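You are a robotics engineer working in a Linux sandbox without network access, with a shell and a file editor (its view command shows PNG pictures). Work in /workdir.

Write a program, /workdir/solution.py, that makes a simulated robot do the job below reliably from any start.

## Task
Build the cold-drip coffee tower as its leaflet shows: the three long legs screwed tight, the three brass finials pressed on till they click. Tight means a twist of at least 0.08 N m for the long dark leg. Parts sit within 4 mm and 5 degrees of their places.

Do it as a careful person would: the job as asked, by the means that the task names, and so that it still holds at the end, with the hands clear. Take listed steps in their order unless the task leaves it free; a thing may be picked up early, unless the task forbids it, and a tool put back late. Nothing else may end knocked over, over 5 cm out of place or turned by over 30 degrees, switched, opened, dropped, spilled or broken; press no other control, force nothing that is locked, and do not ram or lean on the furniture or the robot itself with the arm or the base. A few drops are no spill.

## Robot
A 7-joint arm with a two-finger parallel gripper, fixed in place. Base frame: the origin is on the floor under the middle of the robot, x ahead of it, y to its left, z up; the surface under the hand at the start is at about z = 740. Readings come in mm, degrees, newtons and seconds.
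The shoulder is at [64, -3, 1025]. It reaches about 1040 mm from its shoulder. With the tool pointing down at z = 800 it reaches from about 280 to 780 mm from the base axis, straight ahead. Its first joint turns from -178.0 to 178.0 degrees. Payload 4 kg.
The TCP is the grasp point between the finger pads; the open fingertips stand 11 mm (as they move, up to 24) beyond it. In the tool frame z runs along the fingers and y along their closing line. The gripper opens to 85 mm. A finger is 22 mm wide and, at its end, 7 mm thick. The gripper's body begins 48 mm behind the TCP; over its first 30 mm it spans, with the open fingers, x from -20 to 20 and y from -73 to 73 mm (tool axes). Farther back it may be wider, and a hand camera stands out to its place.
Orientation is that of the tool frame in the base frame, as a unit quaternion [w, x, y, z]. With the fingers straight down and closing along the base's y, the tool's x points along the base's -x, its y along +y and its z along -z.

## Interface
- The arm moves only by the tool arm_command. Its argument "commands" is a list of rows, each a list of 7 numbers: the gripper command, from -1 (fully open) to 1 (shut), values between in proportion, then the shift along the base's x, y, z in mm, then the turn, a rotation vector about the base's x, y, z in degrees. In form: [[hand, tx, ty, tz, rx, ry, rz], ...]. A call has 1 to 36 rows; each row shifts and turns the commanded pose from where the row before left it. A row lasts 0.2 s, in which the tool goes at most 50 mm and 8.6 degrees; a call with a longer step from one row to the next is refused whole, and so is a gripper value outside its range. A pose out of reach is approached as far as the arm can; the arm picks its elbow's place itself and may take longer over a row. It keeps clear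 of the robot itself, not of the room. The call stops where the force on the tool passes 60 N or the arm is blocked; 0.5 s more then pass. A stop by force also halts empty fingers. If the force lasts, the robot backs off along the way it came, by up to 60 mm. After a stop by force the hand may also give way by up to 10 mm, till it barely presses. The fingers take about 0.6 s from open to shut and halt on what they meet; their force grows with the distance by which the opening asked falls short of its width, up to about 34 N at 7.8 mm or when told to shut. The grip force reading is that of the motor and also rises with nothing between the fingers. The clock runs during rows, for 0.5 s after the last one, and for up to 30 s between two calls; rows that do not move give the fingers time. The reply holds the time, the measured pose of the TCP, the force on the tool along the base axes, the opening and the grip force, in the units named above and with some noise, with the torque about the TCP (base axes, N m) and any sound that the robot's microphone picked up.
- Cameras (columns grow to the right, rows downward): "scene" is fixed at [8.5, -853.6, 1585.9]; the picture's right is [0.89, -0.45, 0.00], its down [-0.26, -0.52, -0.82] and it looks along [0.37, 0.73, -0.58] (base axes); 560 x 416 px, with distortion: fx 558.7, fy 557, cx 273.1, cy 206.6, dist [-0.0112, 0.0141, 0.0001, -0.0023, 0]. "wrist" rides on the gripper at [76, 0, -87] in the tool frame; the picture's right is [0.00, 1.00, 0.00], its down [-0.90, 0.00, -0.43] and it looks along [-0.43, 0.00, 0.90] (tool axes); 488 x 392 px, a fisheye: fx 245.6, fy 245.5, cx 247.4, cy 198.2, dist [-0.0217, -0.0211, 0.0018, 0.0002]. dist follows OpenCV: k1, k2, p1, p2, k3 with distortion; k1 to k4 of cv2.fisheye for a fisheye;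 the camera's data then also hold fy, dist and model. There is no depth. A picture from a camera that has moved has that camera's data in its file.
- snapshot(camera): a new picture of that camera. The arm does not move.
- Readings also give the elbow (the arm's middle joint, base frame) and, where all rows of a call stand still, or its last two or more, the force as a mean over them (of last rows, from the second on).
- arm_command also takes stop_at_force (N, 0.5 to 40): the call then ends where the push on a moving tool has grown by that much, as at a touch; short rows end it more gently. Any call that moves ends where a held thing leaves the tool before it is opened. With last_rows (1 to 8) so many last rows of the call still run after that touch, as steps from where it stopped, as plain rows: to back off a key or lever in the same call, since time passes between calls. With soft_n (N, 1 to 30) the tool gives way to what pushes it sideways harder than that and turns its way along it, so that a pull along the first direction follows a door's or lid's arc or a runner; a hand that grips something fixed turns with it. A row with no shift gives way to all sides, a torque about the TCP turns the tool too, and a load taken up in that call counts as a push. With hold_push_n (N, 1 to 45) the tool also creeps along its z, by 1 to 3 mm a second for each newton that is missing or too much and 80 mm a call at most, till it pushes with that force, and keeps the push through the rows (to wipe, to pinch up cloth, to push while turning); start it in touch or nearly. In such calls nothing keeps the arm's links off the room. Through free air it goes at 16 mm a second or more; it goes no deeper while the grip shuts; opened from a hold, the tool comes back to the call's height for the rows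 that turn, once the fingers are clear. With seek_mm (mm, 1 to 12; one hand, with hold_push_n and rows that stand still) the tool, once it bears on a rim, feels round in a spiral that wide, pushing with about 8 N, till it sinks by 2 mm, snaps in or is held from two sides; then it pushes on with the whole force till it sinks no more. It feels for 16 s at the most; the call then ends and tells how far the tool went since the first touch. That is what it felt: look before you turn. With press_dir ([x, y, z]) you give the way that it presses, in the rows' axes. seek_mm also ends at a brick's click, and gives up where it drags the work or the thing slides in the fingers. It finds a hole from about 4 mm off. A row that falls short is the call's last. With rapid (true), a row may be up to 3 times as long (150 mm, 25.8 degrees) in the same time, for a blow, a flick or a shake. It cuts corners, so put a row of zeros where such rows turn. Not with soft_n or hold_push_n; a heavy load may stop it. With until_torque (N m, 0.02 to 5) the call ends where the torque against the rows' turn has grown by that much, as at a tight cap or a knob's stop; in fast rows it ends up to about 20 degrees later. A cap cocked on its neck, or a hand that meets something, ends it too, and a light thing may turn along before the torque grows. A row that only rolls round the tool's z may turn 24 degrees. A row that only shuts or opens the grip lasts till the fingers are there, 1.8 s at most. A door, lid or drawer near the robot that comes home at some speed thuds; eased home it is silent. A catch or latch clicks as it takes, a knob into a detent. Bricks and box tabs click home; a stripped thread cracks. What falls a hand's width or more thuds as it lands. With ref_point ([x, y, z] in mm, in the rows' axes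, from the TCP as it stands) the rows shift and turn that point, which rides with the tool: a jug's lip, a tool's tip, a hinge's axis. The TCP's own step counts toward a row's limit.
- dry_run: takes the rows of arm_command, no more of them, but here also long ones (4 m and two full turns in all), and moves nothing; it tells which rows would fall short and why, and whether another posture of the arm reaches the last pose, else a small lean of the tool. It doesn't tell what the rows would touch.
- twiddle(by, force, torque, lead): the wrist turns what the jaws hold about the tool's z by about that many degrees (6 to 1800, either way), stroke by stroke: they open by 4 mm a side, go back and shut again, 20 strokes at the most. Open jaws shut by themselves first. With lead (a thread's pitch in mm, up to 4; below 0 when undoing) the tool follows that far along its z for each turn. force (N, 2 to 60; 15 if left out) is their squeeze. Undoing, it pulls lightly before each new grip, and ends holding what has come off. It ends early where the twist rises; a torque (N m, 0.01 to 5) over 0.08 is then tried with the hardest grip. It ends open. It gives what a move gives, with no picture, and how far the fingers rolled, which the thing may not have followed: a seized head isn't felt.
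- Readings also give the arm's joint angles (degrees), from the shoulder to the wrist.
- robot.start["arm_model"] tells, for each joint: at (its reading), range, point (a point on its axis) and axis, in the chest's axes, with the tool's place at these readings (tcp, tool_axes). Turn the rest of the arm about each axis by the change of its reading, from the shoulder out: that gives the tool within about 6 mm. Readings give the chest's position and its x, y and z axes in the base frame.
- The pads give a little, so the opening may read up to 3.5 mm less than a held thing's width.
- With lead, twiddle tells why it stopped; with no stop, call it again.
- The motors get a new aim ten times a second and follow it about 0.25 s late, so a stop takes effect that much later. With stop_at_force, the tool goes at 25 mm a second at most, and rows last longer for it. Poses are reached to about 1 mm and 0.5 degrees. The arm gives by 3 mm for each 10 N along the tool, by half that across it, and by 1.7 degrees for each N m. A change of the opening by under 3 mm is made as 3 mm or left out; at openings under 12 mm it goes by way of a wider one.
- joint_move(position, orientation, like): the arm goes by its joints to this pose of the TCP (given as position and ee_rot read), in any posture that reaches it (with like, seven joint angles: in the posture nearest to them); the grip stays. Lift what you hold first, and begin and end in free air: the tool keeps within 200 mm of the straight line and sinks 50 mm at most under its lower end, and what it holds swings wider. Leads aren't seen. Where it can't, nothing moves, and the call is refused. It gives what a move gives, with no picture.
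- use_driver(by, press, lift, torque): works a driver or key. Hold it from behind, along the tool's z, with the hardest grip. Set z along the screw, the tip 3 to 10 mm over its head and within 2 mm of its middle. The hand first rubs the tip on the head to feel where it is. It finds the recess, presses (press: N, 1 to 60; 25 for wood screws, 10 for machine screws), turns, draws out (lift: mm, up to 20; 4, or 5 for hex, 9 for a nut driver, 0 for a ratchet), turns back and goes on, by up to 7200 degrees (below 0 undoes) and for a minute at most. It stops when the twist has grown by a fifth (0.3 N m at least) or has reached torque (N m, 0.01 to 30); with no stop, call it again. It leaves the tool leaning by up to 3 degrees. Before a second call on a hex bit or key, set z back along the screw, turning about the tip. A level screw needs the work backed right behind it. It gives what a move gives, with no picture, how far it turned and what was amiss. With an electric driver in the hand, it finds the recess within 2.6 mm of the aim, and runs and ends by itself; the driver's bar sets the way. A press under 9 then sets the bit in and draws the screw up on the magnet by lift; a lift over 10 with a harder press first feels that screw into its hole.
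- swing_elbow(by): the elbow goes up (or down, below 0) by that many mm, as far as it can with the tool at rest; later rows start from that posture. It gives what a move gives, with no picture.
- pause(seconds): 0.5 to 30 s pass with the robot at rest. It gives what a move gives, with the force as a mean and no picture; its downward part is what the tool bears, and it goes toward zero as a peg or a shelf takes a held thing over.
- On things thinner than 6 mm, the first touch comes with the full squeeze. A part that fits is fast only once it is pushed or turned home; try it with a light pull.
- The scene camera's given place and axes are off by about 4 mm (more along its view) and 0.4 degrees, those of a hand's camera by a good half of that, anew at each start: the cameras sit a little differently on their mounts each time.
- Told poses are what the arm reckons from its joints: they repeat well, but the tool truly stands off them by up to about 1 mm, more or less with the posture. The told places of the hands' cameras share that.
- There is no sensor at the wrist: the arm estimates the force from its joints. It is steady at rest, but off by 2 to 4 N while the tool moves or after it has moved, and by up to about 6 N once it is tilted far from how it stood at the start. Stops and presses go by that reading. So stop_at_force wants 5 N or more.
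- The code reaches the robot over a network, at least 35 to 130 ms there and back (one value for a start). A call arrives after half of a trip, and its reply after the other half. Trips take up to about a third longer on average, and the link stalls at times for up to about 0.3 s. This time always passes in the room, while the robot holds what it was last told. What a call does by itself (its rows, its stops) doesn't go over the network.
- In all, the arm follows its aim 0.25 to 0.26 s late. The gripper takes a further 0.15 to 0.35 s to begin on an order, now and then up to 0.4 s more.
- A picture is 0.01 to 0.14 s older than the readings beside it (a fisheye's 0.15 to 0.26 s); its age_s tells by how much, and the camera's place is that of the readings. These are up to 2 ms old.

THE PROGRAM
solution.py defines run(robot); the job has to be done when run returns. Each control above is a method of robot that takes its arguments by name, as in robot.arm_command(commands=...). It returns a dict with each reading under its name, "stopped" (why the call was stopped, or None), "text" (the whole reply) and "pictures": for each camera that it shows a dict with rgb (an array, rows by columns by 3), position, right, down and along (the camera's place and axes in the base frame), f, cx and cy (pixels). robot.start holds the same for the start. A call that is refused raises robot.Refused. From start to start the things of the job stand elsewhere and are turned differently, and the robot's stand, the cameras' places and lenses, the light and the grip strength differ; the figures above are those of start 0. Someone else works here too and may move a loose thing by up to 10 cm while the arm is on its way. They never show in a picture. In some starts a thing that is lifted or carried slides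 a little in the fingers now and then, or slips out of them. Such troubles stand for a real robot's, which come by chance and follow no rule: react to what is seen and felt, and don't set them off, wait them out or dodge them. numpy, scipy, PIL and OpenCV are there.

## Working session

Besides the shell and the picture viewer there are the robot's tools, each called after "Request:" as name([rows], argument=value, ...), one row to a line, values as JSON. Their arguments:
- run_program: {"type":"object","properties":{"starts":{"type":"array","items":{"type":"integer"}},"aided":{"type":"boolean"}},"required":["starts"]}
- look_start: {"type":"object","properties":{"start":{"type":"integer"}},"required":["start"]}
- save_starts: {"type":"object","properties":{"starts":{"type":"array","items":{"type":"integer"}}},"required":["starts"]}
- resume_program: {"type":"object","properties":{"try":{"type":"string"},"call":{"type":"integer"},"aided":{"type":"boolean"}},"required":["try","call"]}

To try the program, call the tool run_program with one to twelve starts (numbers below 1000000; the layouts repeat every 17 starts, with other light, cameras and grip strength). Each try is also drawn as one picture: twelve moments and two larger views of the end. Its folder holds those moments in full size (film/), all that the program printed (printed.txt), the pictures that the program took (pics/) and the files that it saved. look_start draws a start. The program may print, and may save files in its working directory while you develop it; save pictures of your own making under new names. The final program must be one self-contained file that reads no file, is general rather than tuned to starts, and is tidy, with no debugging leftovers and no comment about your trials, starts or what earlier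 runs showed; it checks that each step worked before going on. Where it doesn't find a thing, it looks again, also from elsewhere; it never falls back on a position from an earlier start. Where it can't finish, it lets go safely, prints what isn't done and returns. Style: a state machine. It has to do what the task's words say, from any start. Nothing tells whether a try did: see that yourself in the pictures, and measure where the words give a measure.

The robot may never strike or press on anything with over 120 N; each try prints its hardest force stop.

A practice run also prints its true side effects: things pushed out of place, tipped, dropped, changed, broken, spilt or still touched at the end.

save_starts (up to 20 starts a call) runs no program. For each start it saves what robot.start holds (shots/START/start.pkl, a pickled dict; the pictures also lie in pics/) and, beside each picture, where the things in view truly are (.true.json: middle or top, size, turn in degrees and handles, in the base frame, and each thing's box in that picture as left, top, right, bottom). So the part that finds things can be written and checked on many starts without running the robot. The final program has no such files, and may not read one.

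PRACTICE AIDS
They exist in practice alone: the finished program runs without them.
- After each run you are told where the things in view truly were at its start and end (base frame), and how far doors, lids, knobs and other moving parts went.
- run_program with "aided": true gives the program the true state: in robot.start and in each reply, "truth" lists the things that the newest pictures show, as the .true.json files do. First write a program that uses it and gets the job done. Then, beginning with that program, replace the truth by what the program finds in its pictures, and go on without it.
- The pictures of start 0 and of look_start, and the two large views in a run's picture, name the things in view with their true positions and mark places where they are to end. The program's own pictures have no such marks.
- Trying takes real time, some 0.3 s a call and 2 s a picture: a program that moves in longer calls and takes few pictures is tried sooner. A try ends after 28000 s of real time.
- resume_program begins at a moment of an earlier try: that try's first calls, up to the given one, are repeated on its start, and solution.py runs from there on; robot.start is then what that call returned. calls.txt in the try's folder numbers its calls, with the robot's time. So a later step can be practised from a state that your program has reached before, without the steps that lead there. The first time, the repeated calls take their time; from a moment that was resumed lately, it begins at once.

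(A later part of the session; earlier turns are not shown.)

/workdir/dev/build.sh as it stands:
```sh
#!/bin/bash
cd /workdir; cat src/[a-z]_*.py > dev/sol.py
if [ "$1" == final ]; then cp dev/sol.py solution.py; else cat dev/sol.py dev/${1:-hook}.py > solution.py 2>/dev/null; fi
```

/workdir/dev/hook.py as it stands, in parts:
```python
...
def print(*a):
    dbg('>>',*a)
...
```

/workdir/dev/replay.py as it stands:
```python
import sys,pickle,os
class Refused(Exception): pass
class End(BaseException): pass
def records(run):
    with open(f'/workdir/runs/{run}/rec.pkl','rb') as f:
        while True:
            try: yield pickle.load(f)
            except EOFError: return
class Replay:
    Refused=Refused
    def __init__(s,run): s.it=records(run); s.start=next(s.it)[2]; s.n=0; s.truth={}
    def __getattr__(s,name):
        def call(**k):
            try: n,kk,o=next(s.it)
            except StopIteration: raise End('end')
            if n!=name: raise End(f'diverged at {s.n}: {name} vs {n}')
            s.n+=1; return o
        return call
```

```bash
cd /workdir; cat src/g_job.py
```

```text
# ---------------------------------------------------------------- the job

SWEEP = [(330, a) for a in (-65, -35, -5, 25, 55)] + [(560, a) for a in (55, 31, 7, -17, -41, -65)]
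THREAD = 4.0
PECKS = [np.zeros(3), *(1.3 * heading(np.arange(0, 360, 60))), *(2.6 * heading(np.arange(30, 360, 60)))]
PATIENCE = 12


def aloft(distance, azimuth):
    """A pose high over the table."""
    return Pose(SHOULDER + heading(azimuth) * distance, pointing_down(azimuth, 10)).at_height(1130)


class Job:
    """The state machine: each state is a method that returns the next one."""

    def __init__(self, robot):
        self.robot, self.arm, self.scene = robot, Arm(robot), Scene()
        self.table_colour, self.mount_error = np.array([140.0, 170.0, 155.0]), None
        self.views, self.checked = [], []
        self.part = self.plan = self.shelf = self.stroke = None
        self.hold = self.held_width = self.origin = None
        self.felt_home = False
        self.troubles = self.attempts = 0

    def run(self):
        state = self.survey
        while state:
            try:
                state = state()
            except (Trouble, self.robot.Refused) as trouble:
                print(f"trouble with part {len(self.scene.built) + 1}: {trouble}")
                self.troubles += 1
                state = self.recover if self.troubles <= PATIENCE else self.give_up

    # ---- moving and looking

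    def in_the_way(self):
        return self.scene.things(but=[self.part] if self.hold else [])

    def body(self):
        opening = max(self.arm.opening, 8)
        return laden(self.part, self.hold, opening) if self.hold else skin_of(hand_solids(opening))

    def way_to(self, goal):
        return route(self.arm.pose, goal, self.body(), self.in_the_way(), CARRYING if self.hold else EMPTY_HANDED)

    def travel(self, goal):
        poses = self.way_to(goal)
        if poses is None:
            raise Trouble("there is no free way for the hand")
        self.arm.follow(poses)

    def picture(self):
        self.arm.rest()
        view = View(self.robot.snapshot(camera="wrist")["pictures"]["wrist"], self.table_colour)
        self.table_colour = view.table_colour
        if self.mount_error is not None:
            view.mount(self.mount_error)
        view.hide(self.arm.pose, hand_solids(self.arm.opening))
        return view

    def look_at(self, point, distance, turned=0.0, through=(), leaning=0.0):
        """A picture of a point from about that distance, with the hand turned about so far off its azimuth."""
        sight = np.array([-np.sin(np.radians(20)), 0, np.cos(np.radians(20))])
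        poses, costs = [], []
        for farther, roll, lean in product((0, 60, 130, 220), range(-150, 151, 15), (0, 12, 25, 40, 55, -15)):
            axes = pointing_down(bearing(point - SHOULDER) + roll, lean)
            poses.append(Pose(point - axes @ (sight * (distance + farther) + CAMERA), axes))
            costs.append(farther / 40 + abs(roll - turned) / 15 + abs(lean - leaning) / 12)
        body, things = self.body(), self.in_the_way()
        around = point + 14 * heading(np.arange(0, 360, 60))
        for hidden, k in product((0, 3, 6), np.argsort(costs)):
            pose = poses[k]
            if (slack(pose.p, pose.R) > 6 and blocked(around, pose(CAMERA), self.scene.things(through)).sum() <= hidden
                    and pose_costs([pose], body, things)[0] < 4 and self.way_to(pose)):
                self.travel(pose)
                return self.picture()
        raise Trouble("there is no place to look from")

    # ---- the part in the hand

    def goal(self):
        """The pose that the part is being taken to."""
        return (self.shelf or self.scene.seat()) @ self.plan.rest

    def entry(self):
        return 0.0 if self.shelf else self.scene.step.entry

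    def tool_at_goal(self, above):
        return (self.goal() @ self.hold.inverse()).moved(above * UP)

    def height_over_goal(self):
        return self.arm.pose(self.hold.p)[2] - self.goal().p[2]

    def start_of_seat(self):
        """How far over its seat the part comes to rest by itself."""
        return THREAD if self.scene.step.kind is LEG else 0.0

    def in_seat(self):
        return self.part.kind is self.scene.step.kind and np.linalg.norm(self.part.pose.p - self.scene.seat().p) < 10

    def holds(self):
        return bool(self.hold) and abs(self.arm.opening - self.held_width) < 1.8

    def confirm_hold(self):
        if not self.holds():
            raise Trouble(f"the {self.part.kind.name} has slipped out of the fingers")
        self.part.pose = self.arm.pose @ self.hold

    def fit_hold(self, view, spread, searches):
        """Fits the held part's outline; `spread` is across the pads, toward them and up."""
        pivot = standing(*self.part.pose(self.plan.grip.middle), bearing(self.arm.pose.R[:, 1]) - 90)
        return self.scene.fit([view], [self.part], spread, searches, pivot)

    def inspect_hold(self):
        """Takes a picture of the part in the fingers, and follows it where it has plainly swung or slid sideways."""
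        view, part = self.picture(), self.part
        self.confirm_hold()
        straight, swung = (self.fit_hold(view, spread, (18, 12, 7, 4, 2, 2)) for spread in ((0, 0, 8, 0, 0, 0), (1, 0, 8, 0, 4, 1)))
        if swung.reaches(0.65) and swung.met > 1.3 * straight.met:
            middle = part.pose(self.plan.grip.middle)
            part.pose = (swung.change @ part.pose).moved((middle - swung.change(middle)) * UP)
            self.hold = self.arm.pose.inverse() @ part.pose
        return view.without([part, Thing(part.kind, part.pose.moved(-SLIDE * UP))])

    def lower(self, aside):
        """Takes the part that far to the side of its seat and lowers it till it touches; tells at what height."""
        near = self.entry() + 3
        self.arm.settle(self.tool_at_goal(max(self.height_over_goal(), near)).moved(aside), self.hold.p)
        if not self.arm.feel((near - self.height_over_goal()) * UP):
            self.arm.settle(self.tool_at_goal(near).moved(aside), self.hold.p)
            self.arm.feel(-(near + 6 - self.start_of_seat()) * UP)
        self.confirm_hold()
        return self.height_over_goal()

    def lift_off(self):
        """Lifts the part over the rim of its seat, even if it has slid far down in the fingers."""
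        self.arm.rise(self.entry() + 4 - np.clip(self.height_over_goal() - 30, 0, self.entry()), 4.0)

    def goes_home(self, aside):
        if self.lower(aside) > self.start_of_seat() + 2:
            self.arm.press(10)
            self.confirm_hold()
        if abs(self.height_over_goal() - self.start_of_seat()) <= (ASKEW if self.plan.grip.tilt else 2.5):
            return True
        self.arm.ease_off()
        self.lift_off()
        return False

    def find_shelf(self):
        """A free spot to which the part in the hand can be taken, or else the place that it came from."""
        for spot in self.scene.free_spots(self.part):
            shelves = [spot @ standing(0, 0, 0, spin) for spin in ALL_ROUND]
            tools = [shelf @ self.plan.rest @ self.hold.inverse() for shelf in shelves]
            costs = pose_costs(tools, skin_of(hand_solids(self.arm.opening + 10)), self.in_the_way(), HEADROOM)
            if costs.min() < 100 and self.way_to(tools[costs.argmin()].moved(HEADROOM * UP)):
                return shelves[costs.argmin()]
        return self.origin @ self.plan.rest.inverse()

    def clear_part(self):
        """Raises the fingers till they are over the part."""
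        self.arm.rise(max(self.part.skin[:, 2].max() + 12 - self.arm.pose(self.body())[:, 2].min(), 10))

    # ---- states

    def survey(self):
        """Sweeps the camera over the table and finds the tower and the parts."""
        if self.scene.base:
            self.travel(aloft(330, bearing(self.arm.pose.p - SHOULDER)))
        self.arm.grip(WIDE_OPEN)
        self.arm.unfold(aloft(*SWEEP[0]).moved(20 * UP))
        self.views = []
        for place in SWEEP:
            self.arm.follow([aloft(*place)], 45)
            self.views.append(self.picture())
        if not self.scene.built:
            likeness, pose = Chart(self.views, (520, 0), 680, 4.0).find(BASE)[0]
            if likeness < 0.4:
                raise Trouble("the base is not to be seen")
            self.scene.base = Thing(BASE, pose)
        elif not self.scene.follow_tower(self.views) and not self.scene.find_tower(self.views):
            raise Trouble("the tower is not to be seen")
        self.scene.find_others(self.views)
        if self.mount_error is None:
            return self.calibrate
        self.scene.take_stock(self.views)
        return self.choose

    def calibrate(self):
        """Looks at the base from several sides, to learn how the camera sits on the hand."""
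        scene = self.scene
        self.arm.raise_elbow()
        scene.find_missing(self.views)
        views = [self.look_at(scene.base.pose((5, 0, 30)), distance, turned, [scene.base])
                 for distance, turned in ((300, -105), (210, -75), (190, -15), (290, 15), (210, 60), (250, 105))]
        result = match(views, [scene.base], scene.things(but=[scene.base]), scene.base.pose, (10, 10, 0, 0, 0, 5),
                       (14, 9, 5, 3, 2, 2), (3, 3, 3, 0.5, 0.5, 0.5))
        if not result.reaches(0.6):
            raise Trouble("the base is not where it was")
        scene.base.pose, self.mount_error = result.change @ scene.base.pose, result.mount
        self.views += views
        for view in self.views:
            view.mount(self.mount_error)
        scene.loose = []
        scene.find_others(self.views)
        scene.find_missing(self.views)
        scene.first_views = [view.without(scene.loose) for view in self.views]
        return self.choose

    def choose(self):
        """Picks out the next part, or first one that the growing tower would box in."""
        scene = self.scene
        if len(scene.built) == len(STEPS):
            return self.finish
        kind = scene.step.kind
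        for thing in scene.loose:
            if thing.kind is not kind and thing not in self.checked:
                self.checked.append(thing)
                if not thing.upright or boxed_in(scene, thing):
                    self.part = thing
                    return self.prepare
        candidates = [thing for thing in scene.loose if thing.kind is kind]
        if candidates:
            if self.part not in candidates:
                self.part = min(candidates, key=lambda thing: np.linalg.norm(thing.pose.p - scene.seat().p))
            return self.prepare
        if self.felt_home and self.troubles > 2:
            self.part = Thing(kind, scene.seat())
            scene.loose.append(self.part)
            return self.accept
        self.part, scene.ghosts = None, []
        scene.upset.setdefault(kind, scene.seat().p)
        raise Trouble(f"no {kind.name} is to be seen")

    def examine(self):
        """Has a close look at the part; tells whether it is there."""
        scene, part = self.scene, self.part
        if part.kind in scene.upset and not self.in_seat():
            views = [self.look_at(part.middle, 170 + part.kind.height / 2, turned, [part], -15) for turned in (-105, 0, 105)]
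            return scene.identify(views, part) > (0.27 if part.kind in (BEAKER, TANK, CYLINDER) else 0.36)
        return scene.refine([self.look_at(part.middle, 230 + part.kind.height / 2, through=[part])], part)

    def prepare(self):
        """Plans how to take the part to its seat, or else to a better place on the table."""
        scene, part = self.scene, self.part
        self.attempts += 1
        if self.attempts > PATIENCE + 4:
            return self.give_up
        self.arm.raise_elbow()
        self.arm.grip(WIDE_OPEN)
        if not self.examine():
            scene.rule_out(part)
            raise Trouble(f"the {part.kind.name} is not where it was")
        self.shelf = self.plan = None
        if part.kind is scene.step.kind and (part.upright or part.kind is VALVE):
            self.plan = plan_to_seat(scene, part)
        if self.plan is None:
            self.shelf, self.plan = plan_to_table(scene, part)
        return self.grasp if self.plan else self.make_room

    def make_room(self):
        """Pushes a part that the hand cannot grip into the open, or else first moves aside what stands nearest to it."""
        scene, part = self.scene, self.part
        self.stroke = plan_push(scene, part)
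        if self.stroke:
            return self.push
        distances = {thing: thing.beside(part.skin).min() for thing in scene.loose if thing is not part}
        for thing in sorted(distances, key=distances.get):
            self.shelf, self.plan = plan_to_table(scene, thing) if distances[thing] < 110 else (None, None)
            if self.plan:
                self.part = thing
                return self.grasp
        raise Trouble(f"the hand cannot get at the {part.kind.name}")

    def push(self):
        """Pushes the part along with the shut fingers."""
        start, shift = self.stroke
        rise = (self.part.skin[:, 2].max() + 12 - start(skin_of(hand_solids(0)))[:, 2].min()) * UP
        self.arm.grip(0)
        self.travel(start.moved(rise))
        self.arm.settle(start.moved(rise))
        if self.arm.feel(-rise, 9.0, 4.0) or self.arm.feel(shift, 9.0, 4.0):
            self.scene.barred.append(start)
        self.part.pose = self.part.pose.moved((self.arm.pose.p - start.p) * (1, 1, 0))
        self.scene.lose(self.part)
        self.arm.follow([self.arm.pose.moved(-4 * unit(shift))])
        self.arm.rise(rise[2] + 20)
        return self.search

    def grasp(self):
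        """Hovers over the part, looks closely, goes down and grips it."""
        part, grip = self.part, self.plan.grip
        rise = hover(part, grip)
        self.arm.grip(grip.width + grip.play)
        self.travel((part.pose @ self.plan.tool).moved(rise))
        result = self.scene.fit([self.picture()], [part], (4, 4, 0, 0, 0, 2), (8, 5, 3, 2))
        if result.reaches():
            part.pose = result.change @ part.pose
        elif result.shown >= 20:
            self.scene.rule_out(part)
            raise Trouble(f"the {part.kind.name} is not where it was")
        target = part.pose @ self.plan.tool
        self.arm.settle(target.moved(rise))
        if self.arm.feel(target.p - self.arm.pose.p, 9.0, 4.0):
            self.scene.barred.append(target)
            raise Trouble(f"the fingers met something on their way to the {part.kind.name}")
        self.arm.settle(target, (0, 0, fingertips(grip.width)))
        self.arm.grip(grip.width - 5)
        self.arm.rest(1)
        if abs(self.arm.opening - grip.width + 0.3) > 2.5:
            raise Trouble(f"the fingers did not close on the {part.kind.name}")
        hold = self.arm.pose.inverse() @ part.pose
        self.hold, self.held_width = hold.moved((0, -hold(grip.middle)[1], 0)), self.arm.opening
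        if part.kind in (LEG, FINIAL) and self.in_seat():
            return self.release
        self.felt_home, self.origin = False, part.pose
        self.confirm_hold()
        result = self.fit_hold(self.picture(), (1.5, 0.3, 0, 0, 0, 2), (6, 4, 2, 2))
        if result.reaches(0.65):
            self.hold = self.arm.pose.inverse() @ result.change @ part.pose
        return self.carry

    def carry(self):
        """Lifts the part, takes it over its seat and measures both."""
        self.arm.rise(20, 4.0)
        if self.part.kind is PLATE and not self.shelf:
            aside = -165 * unit(self.scene.base.pose.R @ np.multiply(self.plan.grip.middle, (1, 1, 0)))
            lookouts = [self.tool_at_goal(self.entry() + above).moved(aside) for above in range(70, 20, -10)]
            for lookout in [pose for pose in lookouts if slack(pose.p, pose.R) > 4 and self.way_to(pose)][:1]:
                self.travel(lookout)
                self.find_seat(self.inspect_hold())
        self.travel(self.tool_at_goal(self.entry() + HEADROOM))
        view = self.inspect_hold()
        if self.shelf:
            return self.put_down
        if self.part.kind is not PLATE:
            self.find_seat(view)
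        return self.seat

    def find_seat(self, view):
        if not self.scene.follow_tower([view]):
            raise Trouble("the tower is not where it was")

    def put_down(self):
        self.arm.settle(self.tool_at_goal(HEADROOM), self.hold.p)
        self.arm.feel(-(HEADROOM + 8) * UP)
        self.confirm_hold()
        return self.release

    def seat(self):
        """Lowers the part into its seat by feel."""
        self.arm.heard = ""
        return self.release if self.goes_home(PECKS[0]) else self.probe

    def probe(self):
        """Sets the part on the rim of its seat, to feel how far it has slid down in the fingers."""
        slide = self.lower(6.5 * self.arm.pose.R[:, 1] * (1, 1, 0)) - self.entry()
        self.arm.ease_off()
        if not -4 < slide < 32:
            raise Trouble("the seat is not to be felt where it should be")
        self.hold = self.hold.moved(-slide * UP @ self.arm.pose.R)
        self.arm.rise(3, 4.0)
        self.inspect_hold()
        return self.peck

    def peck(self):
        """Tries the seat again, and then a little to each side."""
        if any(self.goes_home(aside) for aside in PECKS):
            return self.release
        raise Trouble(f"the {self.part.kind.name} does not go into its seat")

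    def release(self):
        part = self.part
        self.arm.ease_off()
        part.pose, self.hold = self.arm.pose @ self.hold, None
        self.arm.grip(self.plan.grip.width + 10)
        if self.shelf:
            self.clear_part()
            part.pose = self.goal()
            return self.search if self.troubles > 1 else self.choose
        self.felt_home = part.kind not in (LEG, FINIAL)
        return {LEG: self.screw, FINIAL: self.snap_on}.get(part.kind, self.check)

    def screw(self):
        """Turns the leg down its stud till the twist rises, then nips it up till it slips in the hardest grip."""
        seat, grip = self.scene.seat(), GRIPS[LEG][0]
        start = Pose(seat.p) @ grip.tool(bearing(seat.p - SHOULDER) + 60, 0)
        turned = 0.0
        for _ in range(6):
            above = start.moved(max(THREAD - turned / 360, 0) * UP)
            self.arm.follow([above])
            self.arm.settle(above)
            rolled, tight = self.arm.twiddle(520, 0.14)
            turned += rolled
            if self.arm.opening < 10:
                raise Trouble("the leg is not between the fingers")
            if tight and (turned > 1300 or rolled < 20):
                break
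        else:
            raise Trouble("the leg does not come tight")
        self.arm.grip(0)
        self.arm.send([(0, 0, 0, 0, 0, -4)] * 6 + [np.zeros(6)] * 2)
        self.arm.grip(grip.width + 10)
        self.part.pose, self.felt_home = seat, True
        return self.check

    def snap_on(self):
        """Presses the finial with the shut fingertips, harder and harder, till it clicks."""
        self.clear_part()
        self.arm.grip(0)
        top = self.scene.seat()((0, 0, FINIAL.height + 7))
        leans = [(yaw, lean) for lean in (0, 6, -6, 12, -12) for yaw in range(0, 360, 15)]
        poses = [Pose(top, pointing_down(*way)) @ Pose((0, 0, -fingertips(0))) for way in leans]
        costs = pose_costs(poses, self.body(), self.scene.things(but=[self.part]), 10)
        above = poses[np.argmin(costs + [abs(lean) / 3 + abs(wrap(yaw - self.arm.pose.yaw)) / 90 for yaw, lean in leans])]
        self.travel(above.moved(10 * UP))
        self.arm.settle(above, (0, 0, fingertips(0)))
        self.arm.feel(-12 * UP)
        for _ in range(32):
            if "snap" in self.arm.heard or self.arm.force[2] > 53:
                break
            self.arm.send([(0, 0, -2, 0, 0, 0), np.zeros(6)])
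        self.arm.send([(0, 0, 10, 0, 0, 0)] * 4)
        if "snap" not in self.arm.heard:
            raise Trouble("the finial has not clicked")
        self.felt_home = True
        return self.check

    def check(self):
        """Looks from two sides whether the part sits where it belongs."""
        scene, part = self.scene, self.part
        self.clear_part()
        self.arm.grip(WIDE_OPEN)
        views = [self.look_at(part.pose((0, 0, part.kind.height)), 180, turned, [part]) for turned in (-45, 45)]
        scene.follow_tower(views, (12, 7, 4, 2))
        seat = scene.seat()
        part.pose = seat
        if not scene.refine(views, part, (2, 2, 0.5, 2, 2, 2), (5, 3, 2, 2), share=0.38):
            raise Trouble(f"the {part.kind.name} is not to be seen in its place")
        off = np.linalg.norm((part.middle - seat((0, 0, part.kind.height / 2))) * (1, 1, 0.8))
        if off > 3.5 or part.pose.tilt > 4:
            raise Trouble(f"the {part.kind.name} sits {off:.0f} mm and {part.pose.tilt:.0f} degrees off its place")
        part.pose = standing(*part.middle[:2], seat.p[2], seat.yaw)
        return self.accept

    def accept(self):
        self.scene.loose.remove(self.part)
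        self.scene.built.append(self.part)
        self.scene.barred, self.part, self.felt_home = [], None, False
        self.troubles = self.attempts = 0
        return self.choose

    def recover(self):
        """Gets clear, then tries again with what is still in the hand, or looks for what is not."""
        scene, part = self.scene, self.part
        self.arm.rest()
        if self.holds():
            if self.troubles > 1 and part.kind is not VALVE and not self.shelf:
                self.shelf = self.find_shelf()
            self.arm.rise(self.entry() + 10)
            return self.carry
        if self.hold:
            part.pose, self.hold = self.arm.pose @ self.hold, None
            if not self.shelf and np.linalg.norm((part.pose.p - scene.seat().p)[:2]) < 10:
                part.pose = scene.seat().moved(self.start_of_seat() * UP)
            else:
                part.pose = standing(*part.middle[:2], TABLE)
                scene.lose(part)
        if part:
            scene.upset.setdefault(part.kind, part.middle)
        self.arm.grip(self.arm.opening + 8)
        self.arm.rise(50)
        return self.search if part else self.survey

    def search(self):
        """Looks round the place where the part was last seen, and over the whole table if it is not there."""
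        self.arm.grip(WIDE_OPEN)
        self.views = [self.look_at(self.part.middle, 330, turned, [self.part]) for turned in (-75, 0, 75)]
        self.scene.take_stock(self.views)
        return self.survey if self.troubles > 1 or self.scene.lacks(self.part.kind) else self.choose

    def give_up(self):
        """Puts down what is in the hand, gets clear and tells what is missing."""
        with suppress(Trouble, self.robot.Refused):
            if self.holds():
                self.shelf = self.find_shelf()
                self.travel(self.tool_at_goal(HEADROOM))
        with suppress(Trouble, self.robot.Refused):
            if self.holds():
                self.arm.feel(-(self.arm.pose.p[2] - TABLE) * UP, pace=4.0)
            self.arm.grip(self.arm.opening + 12)
            self.arm.rise(100)
        print("not done:", ", ".join(step.kind.name for step in STEPS[len(self.scene.built):]))
        return None

    def finish(self):
        self.travel(aloft(330, bearing(self.arm.pose.p - SHOULDER)))
        print("the tower is built")
        return None


def run(robot):
    Job(robot).run()
```

```bash
cd /workdir/dev; cat hook.py; echo ------; cat drop_tail.py; nproc; free -g; ls ../runs
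```

```text
# ======== development only
import pickle, time, traceback, builtins
_log=open('log.txt','w')
def dbg(*a):
    builtins.print(*a,file=_log,flush=True)
def print(*a):
    dbg('>>',*a)
np.set_printoptions(precision=1,suppress=True,linewidth=200)
class Rec:
    def __init__(s,r): s.r=r; s.start=r.start; s.Refused=r.Refused; s.n=0; s.f=open('rec.pkl','wb'); s.truth={}; s.keep(r.start,'start',{})
    def keep(s,o,name,k):
        pickle.dump((name,k,{a:b for a,b in o.items()}),s.f); s.f.flush()
        if o.get('truth'): s.truth=o['truth']
    def __getattr__(s,name):
        def call(**k):
            o=getattr(s.r,name)(**k); s.n+=1; s.keep(o,name,k)
            if name!='snapshot' and (o.get('stopped') or o.get('heard') or 'hold_push_n' in k or name=='twiddle'):
                ex=[l for l in o['text'].split('\n') if l.split(':')[0] not in ('t','position','ee_rot','wrist_force','ft_torque','opening','finger_force','joint angles','elbow','chest position','chest axes') and not l.startswith('joints allow')]
                dbg(f'    #{s.n}',name,{a:b for a,b in k.items() if a not in('commands','press_dir')},o['position'],'F',o['wrist_force'],'o',o['opening'],str(ex).replace('the force on the tool changed by as much as was asked','touch').split('; the commanded pose')[0][:200], np.round(o['joint angles']) if name=='twiddle' else '')
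            return o
        return call
TN={'long leg':'long dark leg','short post':'short black post','filter disc':'stalked filter disc','blue lid':'blue tank lid'}
def true_of(job,t):
    c=t.pose((0,0,t.kind.height/2)) if t.kind is not PLATE else t.pose((11.7,0,4))
    T=job.robot.truth; T=T['things'] if isinstance(T,dict) and 'things' in T else T
    L=[x for x in T if x['name']==TN.get(t.kind.name,t.kind.name)]
    if not L: return ''
    x=min(L,key=lambda x:np.linalg.norm(x['centre']-c)); return f"true-est {x['centre']-c} z {x['foot_top_z']} tilt {x['tilt']}"
def _state(name):
    f=getattr(Job,name)
    def g(self):
        dbg(f'#{self.robot.n} t={self.arm.reading["t"]:.0f} [{len(self.scene.built)}] {name}',self.part.kind.name if self.part else '',self.arm.pose.p, 'j',np.round(self.arm.reading['joint angles']).astype(int) if name in('carry','seat') else '')
        r=f(self)
        if name=='check' and self.part: dbg('   ',true_of(self,self.part))
        if name in('calibrate','survey','search'): dbg('    loose',len(self.scene.loose),'missing',[k.name for k in set(s.kind for s in STEPS) if sum(t.kind is k for t in self.scene.things())<sum(s.kind is k for s in STEPS)],[t.kind.name for t in self.scene.others])
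        return r
    setattr(Job,name,g)
for _n in [n for n in 'survey calibrate prepare grasp carry seat screw snap_on check recover give_up finish search release probe peck put_down accept make_room push'.split() if hasattr(Job,n)]: _state(_n)
_match=match; _quiet=[0]
def match(views,things,others,pivot,spread,*a,**k):
    r=_match(views,things,others,pivot,spread,*a,**k); d=pivot.inverse()@r.change@pivot
    if not _quiet[0]: dbg('    match',things[-1].kind.name[:12],len(things),'v',len(views),d.p,turn_vector(d.R),f'{r.met}/{r.shown}',*( [np.array2string(r.mount,precision=2)] if r.mount.any() else []),'->',(r.change@things[-1].pose).p)
    return r
def _hush(f):
    def g(self,*a,**k):
        q=_quiet[0]; _quiet[0]=1
        try: return f(self,*a,**k)
        finally: _quiet[0]=q
    return g
Scene.take_stock=_hush(Scene.take_stock); Scene.find_missing=_hush(Scene.find_missing); Scene.find_others=_hush(Scene.find_others)
_plan=make_plan
def make_plan(scene,part,seat,*a,**k):
    t=time.time(); r=_plan(scene,part,seat,*a,**k)
    if r: T=part.pose@r.tool; E=seat@r.rest@r.tool; dbg(f'    plan grip {r.grip.middle} yaw {T.yaw:.0f} lean {np.degrees(np.arcsin(T.R[2,0])):.0f} -> {seat.p} tilt {r.rest.tilt:.0f} yaw {E.yaw:.0f} lean {np.degrees(np.arcsin(E.R[2,0])):.0f} {time.time()-t:.1f}s')
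    else: dbg('    plan none')
    return r
_ident=Scene.identify
def identify(self,views,part):
    q=_quiet[0]; _quiet[0]=1; t=time.time(); m=part.middle
    try: r=_ident(self,views,part)
    finally: _quiet[0]=q
    dbg(f'    identify {part.kind.name} from {m} score {r:.2f} middle {part.middle} tilt {part.pose.tilt:.0f} heading {bearing(part.pose.R[:,2]):.0f} {time.time()-t:.1f}s',true_of(JOB[0],part) if JOB else '')
    return r
Scene.identify=identify
JOB=[]
def run(robot):
    job=Job(robot if type(robot).__name__=='Replay' else Rec(robot)); t=time.time(); JOB.append(job)
    try: job.run()
    except Exception: dbg(traceback.format_exc()); raise
    import resource; dbg('real',time.time()-t,'calls',job.robot.n,'MB',resource.getrusage(resource.RUSAGE_SELF).ru_maxrss//1000)
_send=Arm.send
def send(self,steps,**o):
    r=_send(self,steps,**o)
    if len(steps)==2 and steps[0][2]==-2: dbg('      push',self.pose.p[2].round(1),self.force,self.heard)
    return r
Arm.send=send
------


# ---- drop test: every part is let fall on its way, then recovered till it stands upright
import os,random
class DropJob(Job):
    def __init__(s,robot):
        super().__init__(robot)
        seed=int(abs(hash(np.asarray(robot.start['pictures']['wrist']['rgb']).sum().item()))); s.rng=random.Random(seed)
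        s.todo=[0,8,12,s.rng.choice([3,15]),s.rng.choice([6,7]),s.rng.choice([4,16]),s.rng.choice([5,17]),s.rng.choice([1,9,13])]; s.rng.shuffle(s.todo)
        s.k=None; s.dropped=False
        Scene.step=property(lambda sc:replace(STEPS[s.k],host=None))
    def next(s,why):
        dbg('RESULT',STEPS[s.k].kind.name,why); s.k=None; return s.choose
    def choose(s):
        if s.k is None:
            if not s.todo: return None
            s.k=s.todo.pop(); s.dropped=False; s.troubles=s.attempts=0; s.part=None; s.scene.barred=[]; s.checked=[]; s.scene.upset={}; s.shelf=None
            c=[t for t in s.scene.loose if t.kind is STEPS[s.k].kind and t.upright]
            if not c: return s.next('none left')
            s.part=c[0]
        s.checked=list(s.scene.loose)
        if s.dropped:
            c=[t for t in s.scene.loose if t.kind is STEPS[s.k].kind and t not in s.known]
            if not c:
                s.part=None; s.scene.ghosts=[] if s.troubles>3 else s.scene.ghosts; raise Trouble('not found')
            s.part=c[0]
        return s.prepare
    def examine(s):
        r=super().examine()
        if r and s.dropped and s.part.upright: raise Done()
        return r
    def run(s):
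        state=s.survey
        while state:
            try: state=state()
            except Done: state=s.next('upright '+true_of(s,s.part))
            except (Trouble,s.robot.Refused) as t:
                print(f'trouble: {t}'); s.troubles+=1
                state=s.recover if s.troubles<=4 and 'cannot get at' not in str(t) else s.give_up
    def give_up(s):
        if s.holds(): super().give_up()
        s.hold=None
        return s.next('GAVE UP')
    def carry(s):
        if s.dropped:
            if s.shelf: return super().carry()
            s.arm.rise(20,4.0); s.travel(s.tool_at_goal(s.entry()+HEADROOM)); s.inspect_hold()
            dbg('    valve over seat',s.part.middle,true_of(s,s.part))
            s.shelf=next(s.scene.free_spots(s.part)); s.travel(s.tool_at_goal(35)); s.arm.feel(-45*UP); s.arm.grip(40); s.hold=None; s.arm.rise(120); s.scene.loose.remove(s.part)
            return s.next('valve erect')
        s.arm.rise(20,4.0)
        poses=route(s.arm.pose,s.tool_at_goal(s.entry()+HEADROOM),s.body(),s.in_the_way(),CARRYING)
        steps=s.arm.steps_to(poses[:max(3,int(len(poses)*s.rng.uniform(.3,1)))],30.)
        rows=[[float(np.clip(1-2*s.arm.asked/85,-1,1)),*map(float,x)] for x in steps][:72]
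        a=float(np.clip(1-2*(s.arm.asked+(25 if s.part.kind is not PLATE else 18))/85,-1,1))
        for r in rows[-2:]: r[0]=a
        rows+=[[a,0,0,0,0,0,0]]*4
        while rows:
            n=len(rows)-36 if len(rows)>36 else 36
            s.arm.note(s.robot.arm_command(commands=rows[:min(n,36)])); rows=rows[min(n,36):]
        s.arm.asked=s.arm.opening; s.dropped=True; s.known=[t for t in s.scene.loose if t is not s.part]
        dbg('DROP',s.part.kind.name,'from',(s.arm.pose@s.hold).p,s.arm.heard); s.arm.heard=''
        s.arm.note(s.robot.pause(seconds=3))
        raise Trouble('dropped')
class Done(Exception): pass
def run(robot):
    job=DropJob(Rec(robot)); t=time.time(); JOB.append(job)
    try: job.run()
    except Exception: dbg(traceback.format_exc()); raise
    dbg('real',time.time()-t,'calls',job.robot.n)
2
               total        used        free      shared  buff/cache   available
Mem:               3           0           2           0           1           3
Swap:              0           0           0
011_start0
011_start1
011_start2
011_start3
011_start4
011_start5
011_start6
011_start7
011_start8
012_start10
012_start11
012_start12
012_start13
012_start14
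012_start15
012_start16
012_start9
013_start0
014_start0
015_start0
015_start1
015_start2
015_start3
015_start5
015_start8
016_start0
016_start1
016_start2
016_start3
016_start4
016_start5
016_start8
016_start9
017_start0
017_start1
017_start4
017_start5
017_start8
017_start9
018_start10
018_start2
018_start6
018_start7
019_start10
019_start11
019_start2
019_start3
019_start6
019_start7
020_start12
020_start13
020_start14
020_start15
020_start16
020_start3
```

```bash
cd /workdir/dev; cat calls.py; grep -n 'twiddle' ../runs/020_start12/log.txt | cut -c1-330 | head -14; cat hook.py drop_tail.py > drop.py; ./build.sh drop; tail -3 ../solution.py
```

```text
import sys,numpy as np
from replay import records
run,a,b=sys.argv[1],int(sys.argv[2]),int(sys.argv[3])
np.set_printoptions(precision=0,suppress=True,linewidth=200)
from scipy.spatial.transform import Rotation as R
for n,(name,k,o) in enumerate(records(run)):
    if a<=n<=b and name!='snapshot':
        c=np.array(k.get('commands',[[0]*7])); w,x,y,z=o['ee_rot']; M=R.from_quat([x,y,z,w]).as_matrix()
        ex=[l[:260] for l in o['text'].split('\n') if l.split(':')[0] not in ('t','position','ee_rot','wrist_force','ft_torque','opening','finger_force','joint angles','elbow','chest position','chest axes') and not l.startswith('joints allow')]
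        print(n,name[:5],len(c),c[:,1:].sum(0),'->',np.array(o['position']),'z',np.round(M[:,2]*100),'j',np.array(o['joint angles']),'F',np.array(o['wrist_force']),'o',o['opening'],*ex)
    if n>b: break
26:    #95 twiddle {'by': 520, 'force': 20, 'torque': 0.14, 'lead': 1.0} [682.7, 195.5, 869.6] F [-0.6, -1.4, 0.4] o 26.5 ['mean force: [-0.68, -1.43, 0.35]', 'fingers rolled: 520.0', 'strokes: 4'] [ 26.  57.  23.  49. -20.  77. -90.]
27:    #105 twiddle {'by': 520, 'force': 20, 'torque': 0.14, 'lead': 1.0} [682.7, 194.9, 867.5] F [-0.2, -0.2, -0.4] o 26.5 ['mean force: [-0.1, -0.04, -0.12]', 'fingers rolled: 520.0', 'strokes: 4'] [ 25.  56.  20.  51. -17.  75. -92.]
28:    #115 twiddle {'by': 520, 'force': 20, 'torque': 0.14, 'lead': 1.0} [682.9, 195.2, 866.2] F [-0.6, -0.1, 0.1] o 26.5 ['mean force: [-0.45, -0.28, -0.04]', 'fingers rolled: 372.0', 'strokes: 4', 'stopped: the twist at the wrist rose to the torque asked for'] [ 24.  57.  19.  50. -16.  76. -98.]
56:    #170 twiddle {'by': 520, 'force': 20, 'torque': 0.14, 'lead': 1.0} [589.5, 135.6, 869.4] F [-0.8, 0.5, -0.1] o 26.5 ['mean force: [-0.84, 0.73, -0.03]', 'fingers rolled: 520.0', 'strokes: 4'] [ 27.  42.  23.  81. -17.  60. -87.]
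57:    #172 twiddle {'by': 520, 'force': 20, 'torque': 0.14, 'lead': 1.0} [589.5, 135.6, 867.1] F [0.2, -0.5, 1.0] o 26.5 ['mean force: [0.1, -0.28, 0.98]', 'fingers rolled: 520.0', 'strokes: 4'] [ 26.  42.  22.  81. -17.  60. -87.]
58:    #175 twiddle {'by': 520, 'force': 20, 'torque': 0.14, 'lead': 1.0} [589.7, 135.0, 866.0] F [-1.5, -0.7, 1.1] o 26.5 ['mean force: [-1.55, -0.75, 1.05]', 'fingers rolled: 392.0', 'strokes: 4', 'stopped: the twist at the wrist rose to the torque asked for'] [ 26.  42.  22.  80. -17.  60. -86.]
86:    #229 twiddle {'by': 520, 'force': 20, 'torque': 0.14, 'lead': 1.0} [589.5, 255.5, 868.4] F [-0.1, -0.5, 0.1] o 26.5 ['mean force: [0.01, -0.3, -0.06]', 'fingers rolled: 520.0', 'strokes: 4'] [ 35.  47.  19.  70. -16.  66. -90.]
87:    #239 twiddle {'by': 520, 'force': 20, 'torque': 0.14, 'lead': 1.0} [589.6, 255.1, 867.2] F [-0.5, -0.2, 0.5] o 26.5 ['mean force: [-0.54, -0.28, 0.26]', 'fingers rolled: 520.0', 'strokes: 4'] [ 35.  47.  19.  70. -15.  65. -90.]
88:    #241 twiddle {'by': 520, 'force': 20, 'torque': 0.14, 'lead': 1.0} [589.8, 254.7, 866.5] F [-1.2, -1.3, 1.4] o 26.5 ['mean force: [-1.27, -1.23, 1.47]', 'fingers rolled: 382.0', 'strokes: 4', 'stopped: the twist at the wrist rose to the torque asked for'] [ 35.  47.  19.  70. -15.  65. -91.]
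    try: job.run()
    except Exception: dbg(traceback.format_exc()); raise
    dbg('real',time.time()-t,'calls',job.robot.n)
```

```bash
cd /workdir/dev; cat > /tmp/nip.py <<'E'
import sys,numpy as np
sys.path.insert(0,'/workdir/dev')
from replay import records
for run in sys.argv[1:]:
    prev=None; show=0
    for n,(name,k,o) in enumerate(records(run)):
        if name=='twiddle' and o.get('stopped'): show=4; print(run,n,'twiddle',o['ft_torque'],o.get('stopped')[:60]); continue
        if show and name=='arm_command':
            c=np.array(k['commands']); show-=1
            print('    ',n,len(c),c[0,0].round(2),c[:,6].sum(),o['ft_torque'],o['opening'],o['finger_force'],o['joint angles'][6],o['t'])
        if n>330: break
E
python /tmp/nip.py 020_start12 020_start14; python - <<'E'
import sys
sys.path.insert(0,'/workdir/dev')
from replay import records
for n,(name,k,o) in enumerate(records('020_start12')):
    if n==115: print(o['text'])
    if n>116 and o.get('truth'):
        T=o['truth']; print([t for t in (T['things'] if isinstance(T,dict) else T) if 'leg' in t['name']]); break
E
```

```text
020_start12 115 twiddle [0.07, -0.17, 0.03] the twist at the wrist rose to the torque asked for
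     116 1 1.0 0.0 [0.08, -0.11, 0.01] 17.7 35.0 -97.5 322.9
     117 8 1.0 -24.0 [0.09, -0.24, 0.17] 17.7 34.5 -119.1 325.1
     118 1 0.34 0.0 [0.0, -0.17, -0.03] 28.3 0.0 -119.5 326.2
     119 6 0.34 0.0 [-0.04, -0.01, -0.09] 28.3 0.1 -121.2 328.0
020_start12 175 twiddle [0.11, -0.3, 0.15] the twist at the wrist rose to the torque asked for
     176 1 1.0 0.0 [0.13, -0.31, 0.18] 17.7 34.6 -85.6 522.6
     177 8 1.0 -24.0 [0.14, -0.11, 0.21] 17.9 34.7 -105.6 524.7
     178 1 0.34 0.0 [0.07, 0.01, 0.02] 28.3 0.0 -105.9 525.9
     179 6 0.34 0.0 [0.07, -0.13, 0.0] 28.3 0.0 -108.2 527.6
020_start12 241 twiddle [0.21, -0.31, 0.21] the twist at the wrist rose to the torque asked for
     242 1 1.0 0.0 [0.19, -0.31, 0.2] 17.9 35.1 -90.6 727.9
     243 8 1.0 -24.0 [0.12, -0.13, 0.32] 17.9 34.7 -110.8 730.0
     244 1 0.34 0.0 [0.08, -0.13, 0.09] 28.3 0.2 -111.3 731.1
     245 6 0.34 0.0 [0.02, 0.07, 0.17] 28.3 0.2 -112.9 732.9
020_start14 111 twiddle [0.46, 0.47, -0.11] the twist at the wrist rose to the torque asked for
     112 1 1.0 0.0 [0.46, 0.45, -0.1] 18.0 41.7 -88.8 315.7
     113 8 1.0 -24.0 [0.11, 0.19, 0.08] 17.7 42.3 -109.5 317.8
     114 1 0.34 0.0 [0.25, 0.44, -0.03] 28.1 0.1 -109.9 318.9
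     115 6 0.34 0.0 [0.13, 0.42, -0.2] 28.4 0.0 -111.8 320.7
020_start14 162 twiddle [0.01, 0.53, -0.11] the twist at the wrist rose to the torque asked for
     163 1 1.0 0.0 [0.02, 0.52, -0.12] 17.7 41.4 -85.4 504.7
     164 8 1.0 -24.0 [0.27, 0.26, -0.08] 17.7 42.0 -105.3 506.9
     165 1 0.34 0.0 [0.29, 0.24, -0.13] 28.4 0.2 -105.3 508.0
     166 6 0.34 0.0 [0.14, 0.38, -0.23] 28.4 0.0 -108.6 509.8
020_start14 241 twiddle [0.4, 0.18, -0.08] the twist at the wrist rose to the torque asked for
     242 1 1.0 0.0 [0.4, 0.17, -0.07] 18.0 42.0 -89.5 721.0
     243 8 1.0 -24.0 [0.08, 0.44, 0.19] 17.7 42.0 -109.3 723.2
     244 1 0.34 0.0 [0.13, 0.3, -0.22] 28.4 0.0 -109.7 724.3
     245 6 0.34 0.0 [0.2, 0.48, -0.29] 28.4 0.0 -112.4 726.0
t: 321.8
position: [682.9, 195.2, 866.2]
ee_rot: [0.001, 0.719, -0.695, -0.001]
wrist_force: [-0.6, -0.1, 0.1]
mean force: [-0.45, -0.28, -0.04]
ft_torque: [0.07, -0.17, 0.03]
opening: 26.5
finger_force: 0.1
joint angles: [24.3, 56.7, 19.2, 49.5, -16.4, 76.0, -97.5]
elbow: [383.9, 140.0, 1253.8]
chest position: [-0.1, -0.1, 1024.7]
chest axes: [[1.0, 0.0, 0.0], [0.0, 1.0, 0.0], [0.0, 0.0, 1.0]]
fingers rolled: 372.0
strokes: 4
stopped: the twist at the wrist rose to the torque asked for
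[{'name': 'long dark leg', 'centre': [683.0, 195.0, 834.0], 'size': [18.0, 18.0, 141.0], 'yaw': -136.0, 'tilt': 0, 'foot_top_z': [763.0, 904.0]}, {'name': 'long dark leg', 'centre': [726.0, -10.0, 824.0], 'size': [18.0, 18.0, 141.0], 'yaw': -91.0, 'tilt': 0, 'foot_top_z': [754.0, 895.0]}]
```

Request:
run_program(starts=[1,4,9,13], aided=true)

```text
start 1: the program ran to its end; ended at 2254 s after 1004 calls; force stops 0; side effects: none; picture: runs/021_start1/film.png
truly, at the start (base frame, mm): walnut plate middle [420.0, 397.0, 762.0], turned -88.0 degrees; walnut plate middle [590.0, 403.0, 762.0], turned -88.0 degrees; short black post middle [565.0, -48.0, 806.0], turned -88.0 degrees; short black post middle [567.0, -103.0, 806.0], turned -88.0 degrees; short black post middle [569.0, -158.0, 806.0], turned -88.0 degrees; red banded beaker middle [398.0, 38.0, 777.0], turned 177.0 degrees; red funnel lid middle [337.0, -281.0, 747.0], turned 66.0 degrees; green flanged cylinder middle [693.0, 248.0, 769.0], turned -39.0 degrees; stalked filter disc middle [364.0, -112.0, 775.0], turned -173.0 degrees; blue banded tank middle [394.0, 251.0, 780.0], turned 169.0 degrees; blue tank lid middle [725.0, -128.0, 747.0], turned 26.0 degrees; valve pin middle [454.0, -81.0, 804.0], turned -99.0 degrees; long dark leg middle [634.0, -46.0, 824.0], turned -88.0 degrees; brass finial middle [340.0, 113.0, 750.0], turned -139.0 degrees; long dark leg middle [637.0, -101.0, 824.0], turned -88.0 degrees; brass finial middle [432.0, -223.0, 750.0], turned 161.0 degrees
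truly, at the end (base frame, mm): walnut plate middle [420.0, 397.0, 762.0], turned -88.0 degrees; walnut plate middle [590.0, 403.0, 762.0], turned -88.0 degrees; short black post middle [581.0, 50.0, 815.0], turned -29.0 degrees; short black post middle [567.0, -104.0, 806.0], turned -88.0 degrees; short black post middle [569.0, -158.0, 806.0], turned -88.0 degrees; red banded beaker middle [376.0, 75.0, 769.0], turned 91.0 degrees; red funnel lid middle [529.0, -91.0, 757.0], turned 87.0 degrees; green flanged cylinder middle [603.0, 255.0, 769.0], turned -48.0 degrees; stalked filter disc middle [364.0, -112.0, 775.0], turned -173.0 degrees; blue banded tank middle [394.0, 251.0, 780.0], turned 169.0 degrees; blue tank lid middle [725.0, -128.0, 747.0], turned 26.0 degrees; valve pin middle [543.0, 243.0, 746.0], turned -113.0 degrees; long dark leg middle [691.0, 54.0, 810.0], turned 10.0 degrees; brass finial middle [524.0, 277.0, 750.0], turned 46.0 degrees; long dark leg middle [636.0, -101.0, 824.0], turned -88.0 degrees; brass finial middle [432.0, -223.0, 750.0], turned 161.0 degrees

start 4: the program ran to its end; ended at 2853 s after 1240 calls; force stops 0; side effects: none; picture: runs/021_start4/film.png
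truly, at the start (base frame, mm): walnut plate middle [385.0, 533.0, 762.0], turned -94.0 degrees; walnut plate middle [555.0, 522.0, 762.0], turned -94.0 degrees; short black post middle [466.0, 57.0, 806.0], turned -87.0 degrees; short black post middle [469.0, 2.0, 806.0], turned -87.0 degrees; short black post middle [472.0, -53.0, 806.0], turned -87.0 degrees; red banded beaker middle [471.0, 349.0, 777.0], turned 24.0 degrees; red funnel lid middle [411.0, -134.0, 747.0], turned 26.0 degrees; green flanged cylinder middle [320.0, 203.0, 769.0], turned 118.0 degrees; stalked filter disc middle [771.0, 9.0, 775.0], turned 43.0 degrees; blue banded tank middle [365.0, 300.0, 780.0], turned 174.0 degrees; blue tank lid middle [298.0, 94.0, 747.0], turned 1.0 degrees; valve pin middle [352.0, -9.0, 804.0], turned -89.0 degrees; long dark leg middle [535.0, 61.0, 824.0], turned -87.0 degrees; brass finial middle [305.0, 396.0, 750.0], turned 29.0 degrees; long dark leg middle [539.0, 6.0, 824.0], turned -87.0 degrees; brass finial middle [309.0, -114.0, 750.0], turned 71.0 degrees
truly, at the end (base frame, mm): walnut plate middle [385.0, 533.0, 762.0], turned -94.0 degrees; walnut plate middle [556.0, 376.0, 744.0], turned -86.0 degrees; short black post middle [656.0, 27.0, 792.0], turned 13.0 degrees; short black post middle [468.0, 2.0, 806.0], turned -87.0 degrees; short black post middle [616.0, -20.0, 792.0], turned 125.0 degrees; red banded beaker middle [477.0, 258.0, 803.0], turned 15.0 degrees; red funnel lid middle [411.0, -134.0, 747.0], turned 26.0 degrees; green flanged cylinder middle [612.0, -168.0, 769.0], turned 120.0 degrees; stalked filter disc middle [771.0, 9.0, 775.0], turned 43.0 degrees; blue banded tank middle [365.0, 300.0, 780.0], turned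 174.0 degrees; blue tank lid middle [454.0, 177.0, 776.0], turned 66.0 degrees; valve pin middle [352.0, -9.0, 804.0], turned -89.0 degrees; long dark leg middle [535.0, 61.0, 824.0], turned -87.0 degrees; brass finial middle [305.0, 396.0, 750.0], turned 29.0 degrees; long dark leg middle [538.0, 6.0, 824.0], turned -86.0 degrees; brass finial middle [309.0, -114.0, 750.0], turned 71.0 degrees

start 9: the program ran to its end; ended at 3517 s after 1314 calls; force stops 0; side effects: tower valve on the floor; picture: runs/021_start9/film.png
truly, at the start (base frame, mm): walnut plate middle [538.0, 521.0, 762.0], turned -99.0 degrees; walnut plate middle [706.0, 495.0, 762.0], turned -99.0 degrees; short black post middle [670.0, 43.0, 806.0], turned -101.0 degrees; short black post middle [659.0, -11.0, 806.0], turned -101.0 degrees; short black post middle [649.0, -65.0, 806.0], turned -101.0 degrees; red banded beaker middle [735.0, 346.0, 777.0], turned 84.0 degrees; red funnel lid middle [629.0, -182.0, 747.0], turned -27.0 degrees; green flanged cylinder middle [611.0, 332.0, 769.0], turned 168.0 degrees; stalked filter disc middle [817.0, -67.0, 775.0], turned -2.0 degrees; blue banded tank middle [491.0, 366.0, 780.0], turned 173.0 degrees; blue tank lid middle [463.0, -97.0, 747.0], turned 171.0 degrees; valve pin middle [492.0, 114.0, 804.0], turned -89.0 degrees; long dark leg middle [738.0, 30.0, 824.0], turned -101.0 degrees; brass finial middle [516.0, 224.0, 750.0], turned 79.0 degrees; long dark leg middle [728.0, -25.0, 824.0], turned -101.0 degrees; brass finial middle [749.0, 156.0, 750.0], turned 69.0 degrees
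truly, at the end (base frame, mm): walnut plate middle [538.0, 521.0, 762.0], turned -99.0 degrees; walnut plate middle [706.0, 495.0, 762.0], turned -99.0 degrees; short black post middle [516.0, 290.0, 792.0], turned -47.0 degrees; short black post middle [496.0, -160.0, 792.0], turned -62.0 degrees; short black post middle [625.0, 52.0, 792.0], turned -99.0 degrees; red banded beaker middle [698.0, 273.0, 800.0], turned 83.0 degrees; red funnel lid middle [629.0, -182.0, 747.0], turned -27.0 degrees; green flanged cylinder middle [611.0, 332.0, 769.0], turned 168.0 degrees; stalked filter disc middle [588.0, -115.0, 775.0], turned -10.0 degrees; blue banded tank middle [491.0, 366.0, 780.0], turned 173.0 degrees; blue tank lid middle [531.0, -71.0, 747.0], turned 2.0 degrees; long dark leg middle [738.0, 30.0, 824.0], turned -101.0 degrees; brass finial middle [516.0, 224.0, 750.0], turned 79.0 degrees; long dark leg middle [728.0, -24.0, 824.0], turned -101.0 degrees; brass finial middle [740.0, 163.0, 750.0], turned 79.0 degrees; long dark leg middle [511.0, 27.0, 749.0], turned 85.0 degrees

start 13: the program ran to its end; ended at 2015 s after 890 calls; force stops 0; side effects: tower tank on the floor; picture: runs/021_start13/film.png
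truly, at the start (base frame, mm): walnut plate middle [423.0, 458.0, 762.0], turned -88.0 degrees; walnut plate middle [593.0, 463.0, 762.0], turned -88.0 degrees; short black post middle [538.0, 2.0, 806.0], turned -85.0 degrees; short black post middle [543.0, -53.0, 806.0], turned -85.0 degrees; short black post middle [549.0, -107.0, 806.0], turned -85.0 degrees; red banded beaker middle [570.0, 314.0, 777.0], turned -40.0 degrees; red funnel lid middle [756.0, -85.0, 747.0], turned -83.0 degrees; green flanged cylinder middle [412.0, 290.0, 769.0], turned 90.0 degrees; stalked filter disc middle [488.0, -188.0, 775.0], turned -71.0 degrees; blue banded tank middle [394.0, 180.0, 780.0], turned -88.0 degrees; blue tank lid middle [417.0, -107.0, 747.0], turned -7.0 degrees; valve pin middle [382.0, 3.0, 804.0], turned -104.0 degrees; long dark leg middle [608.0, 9.0, 824.0], turned -85.0 degrees; brass finial middle [717.0, 59.0, 750.0], turned -152.0 degrees; long dark leg middle [613.0, -46.0, 824.0], turned -85.0 degrees; brass finial middle [451.0, 26.0, 750.0], turned 23.0 degrees
truly, at the end (base frame, mm): walnut plate middle [423.0, 458.0, 762.0], turned -88.0 degrees; walnut plate middle [593.0, 463.0, 762.0], turned -88.0 degrees; short black post middle [538.0, 2.0, 806.0], turned -85.0 degrees; short black post middle [543.0, -53.0, 806.0], turned -85.0 degrees; short black post middle [660.0, 72.0, 792.0], turned -144.0 degrees; red banded beaker middle [570.0, 314.0, 777.0], turned -40.0 degrees; red funnel lid middle [756.0, -85.0, 747.0], turned -83.0 degrees; green flanged cylinder middle [412.0, 290.0, 769.0], turned 90.0 degrees; stalked filter disc middle [501.0, -127.0, 753.0], turned -172.0 degrees; blue tank lid middle [524.0, 145.0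, 770.0], turned 29.0 degrees; valve pin middle [332.0, -171.0, 746.0], turned 109.0 degrees; long dark leg middle [653.0, 130.0, 810.0], turned 98.0 degrees; brass finial middle [585.0, 146.0, 774.0], turned -22.0 degrees; long dark leg middle [510.0, 71.0, 833.0], turned -22.0 degrees; brass finial middle [452.0, 27.0, 750.0], turned 24.0 degrees; long dark leg middle [618.0, -101.0, 824.0], turned -85.0 degrees
```

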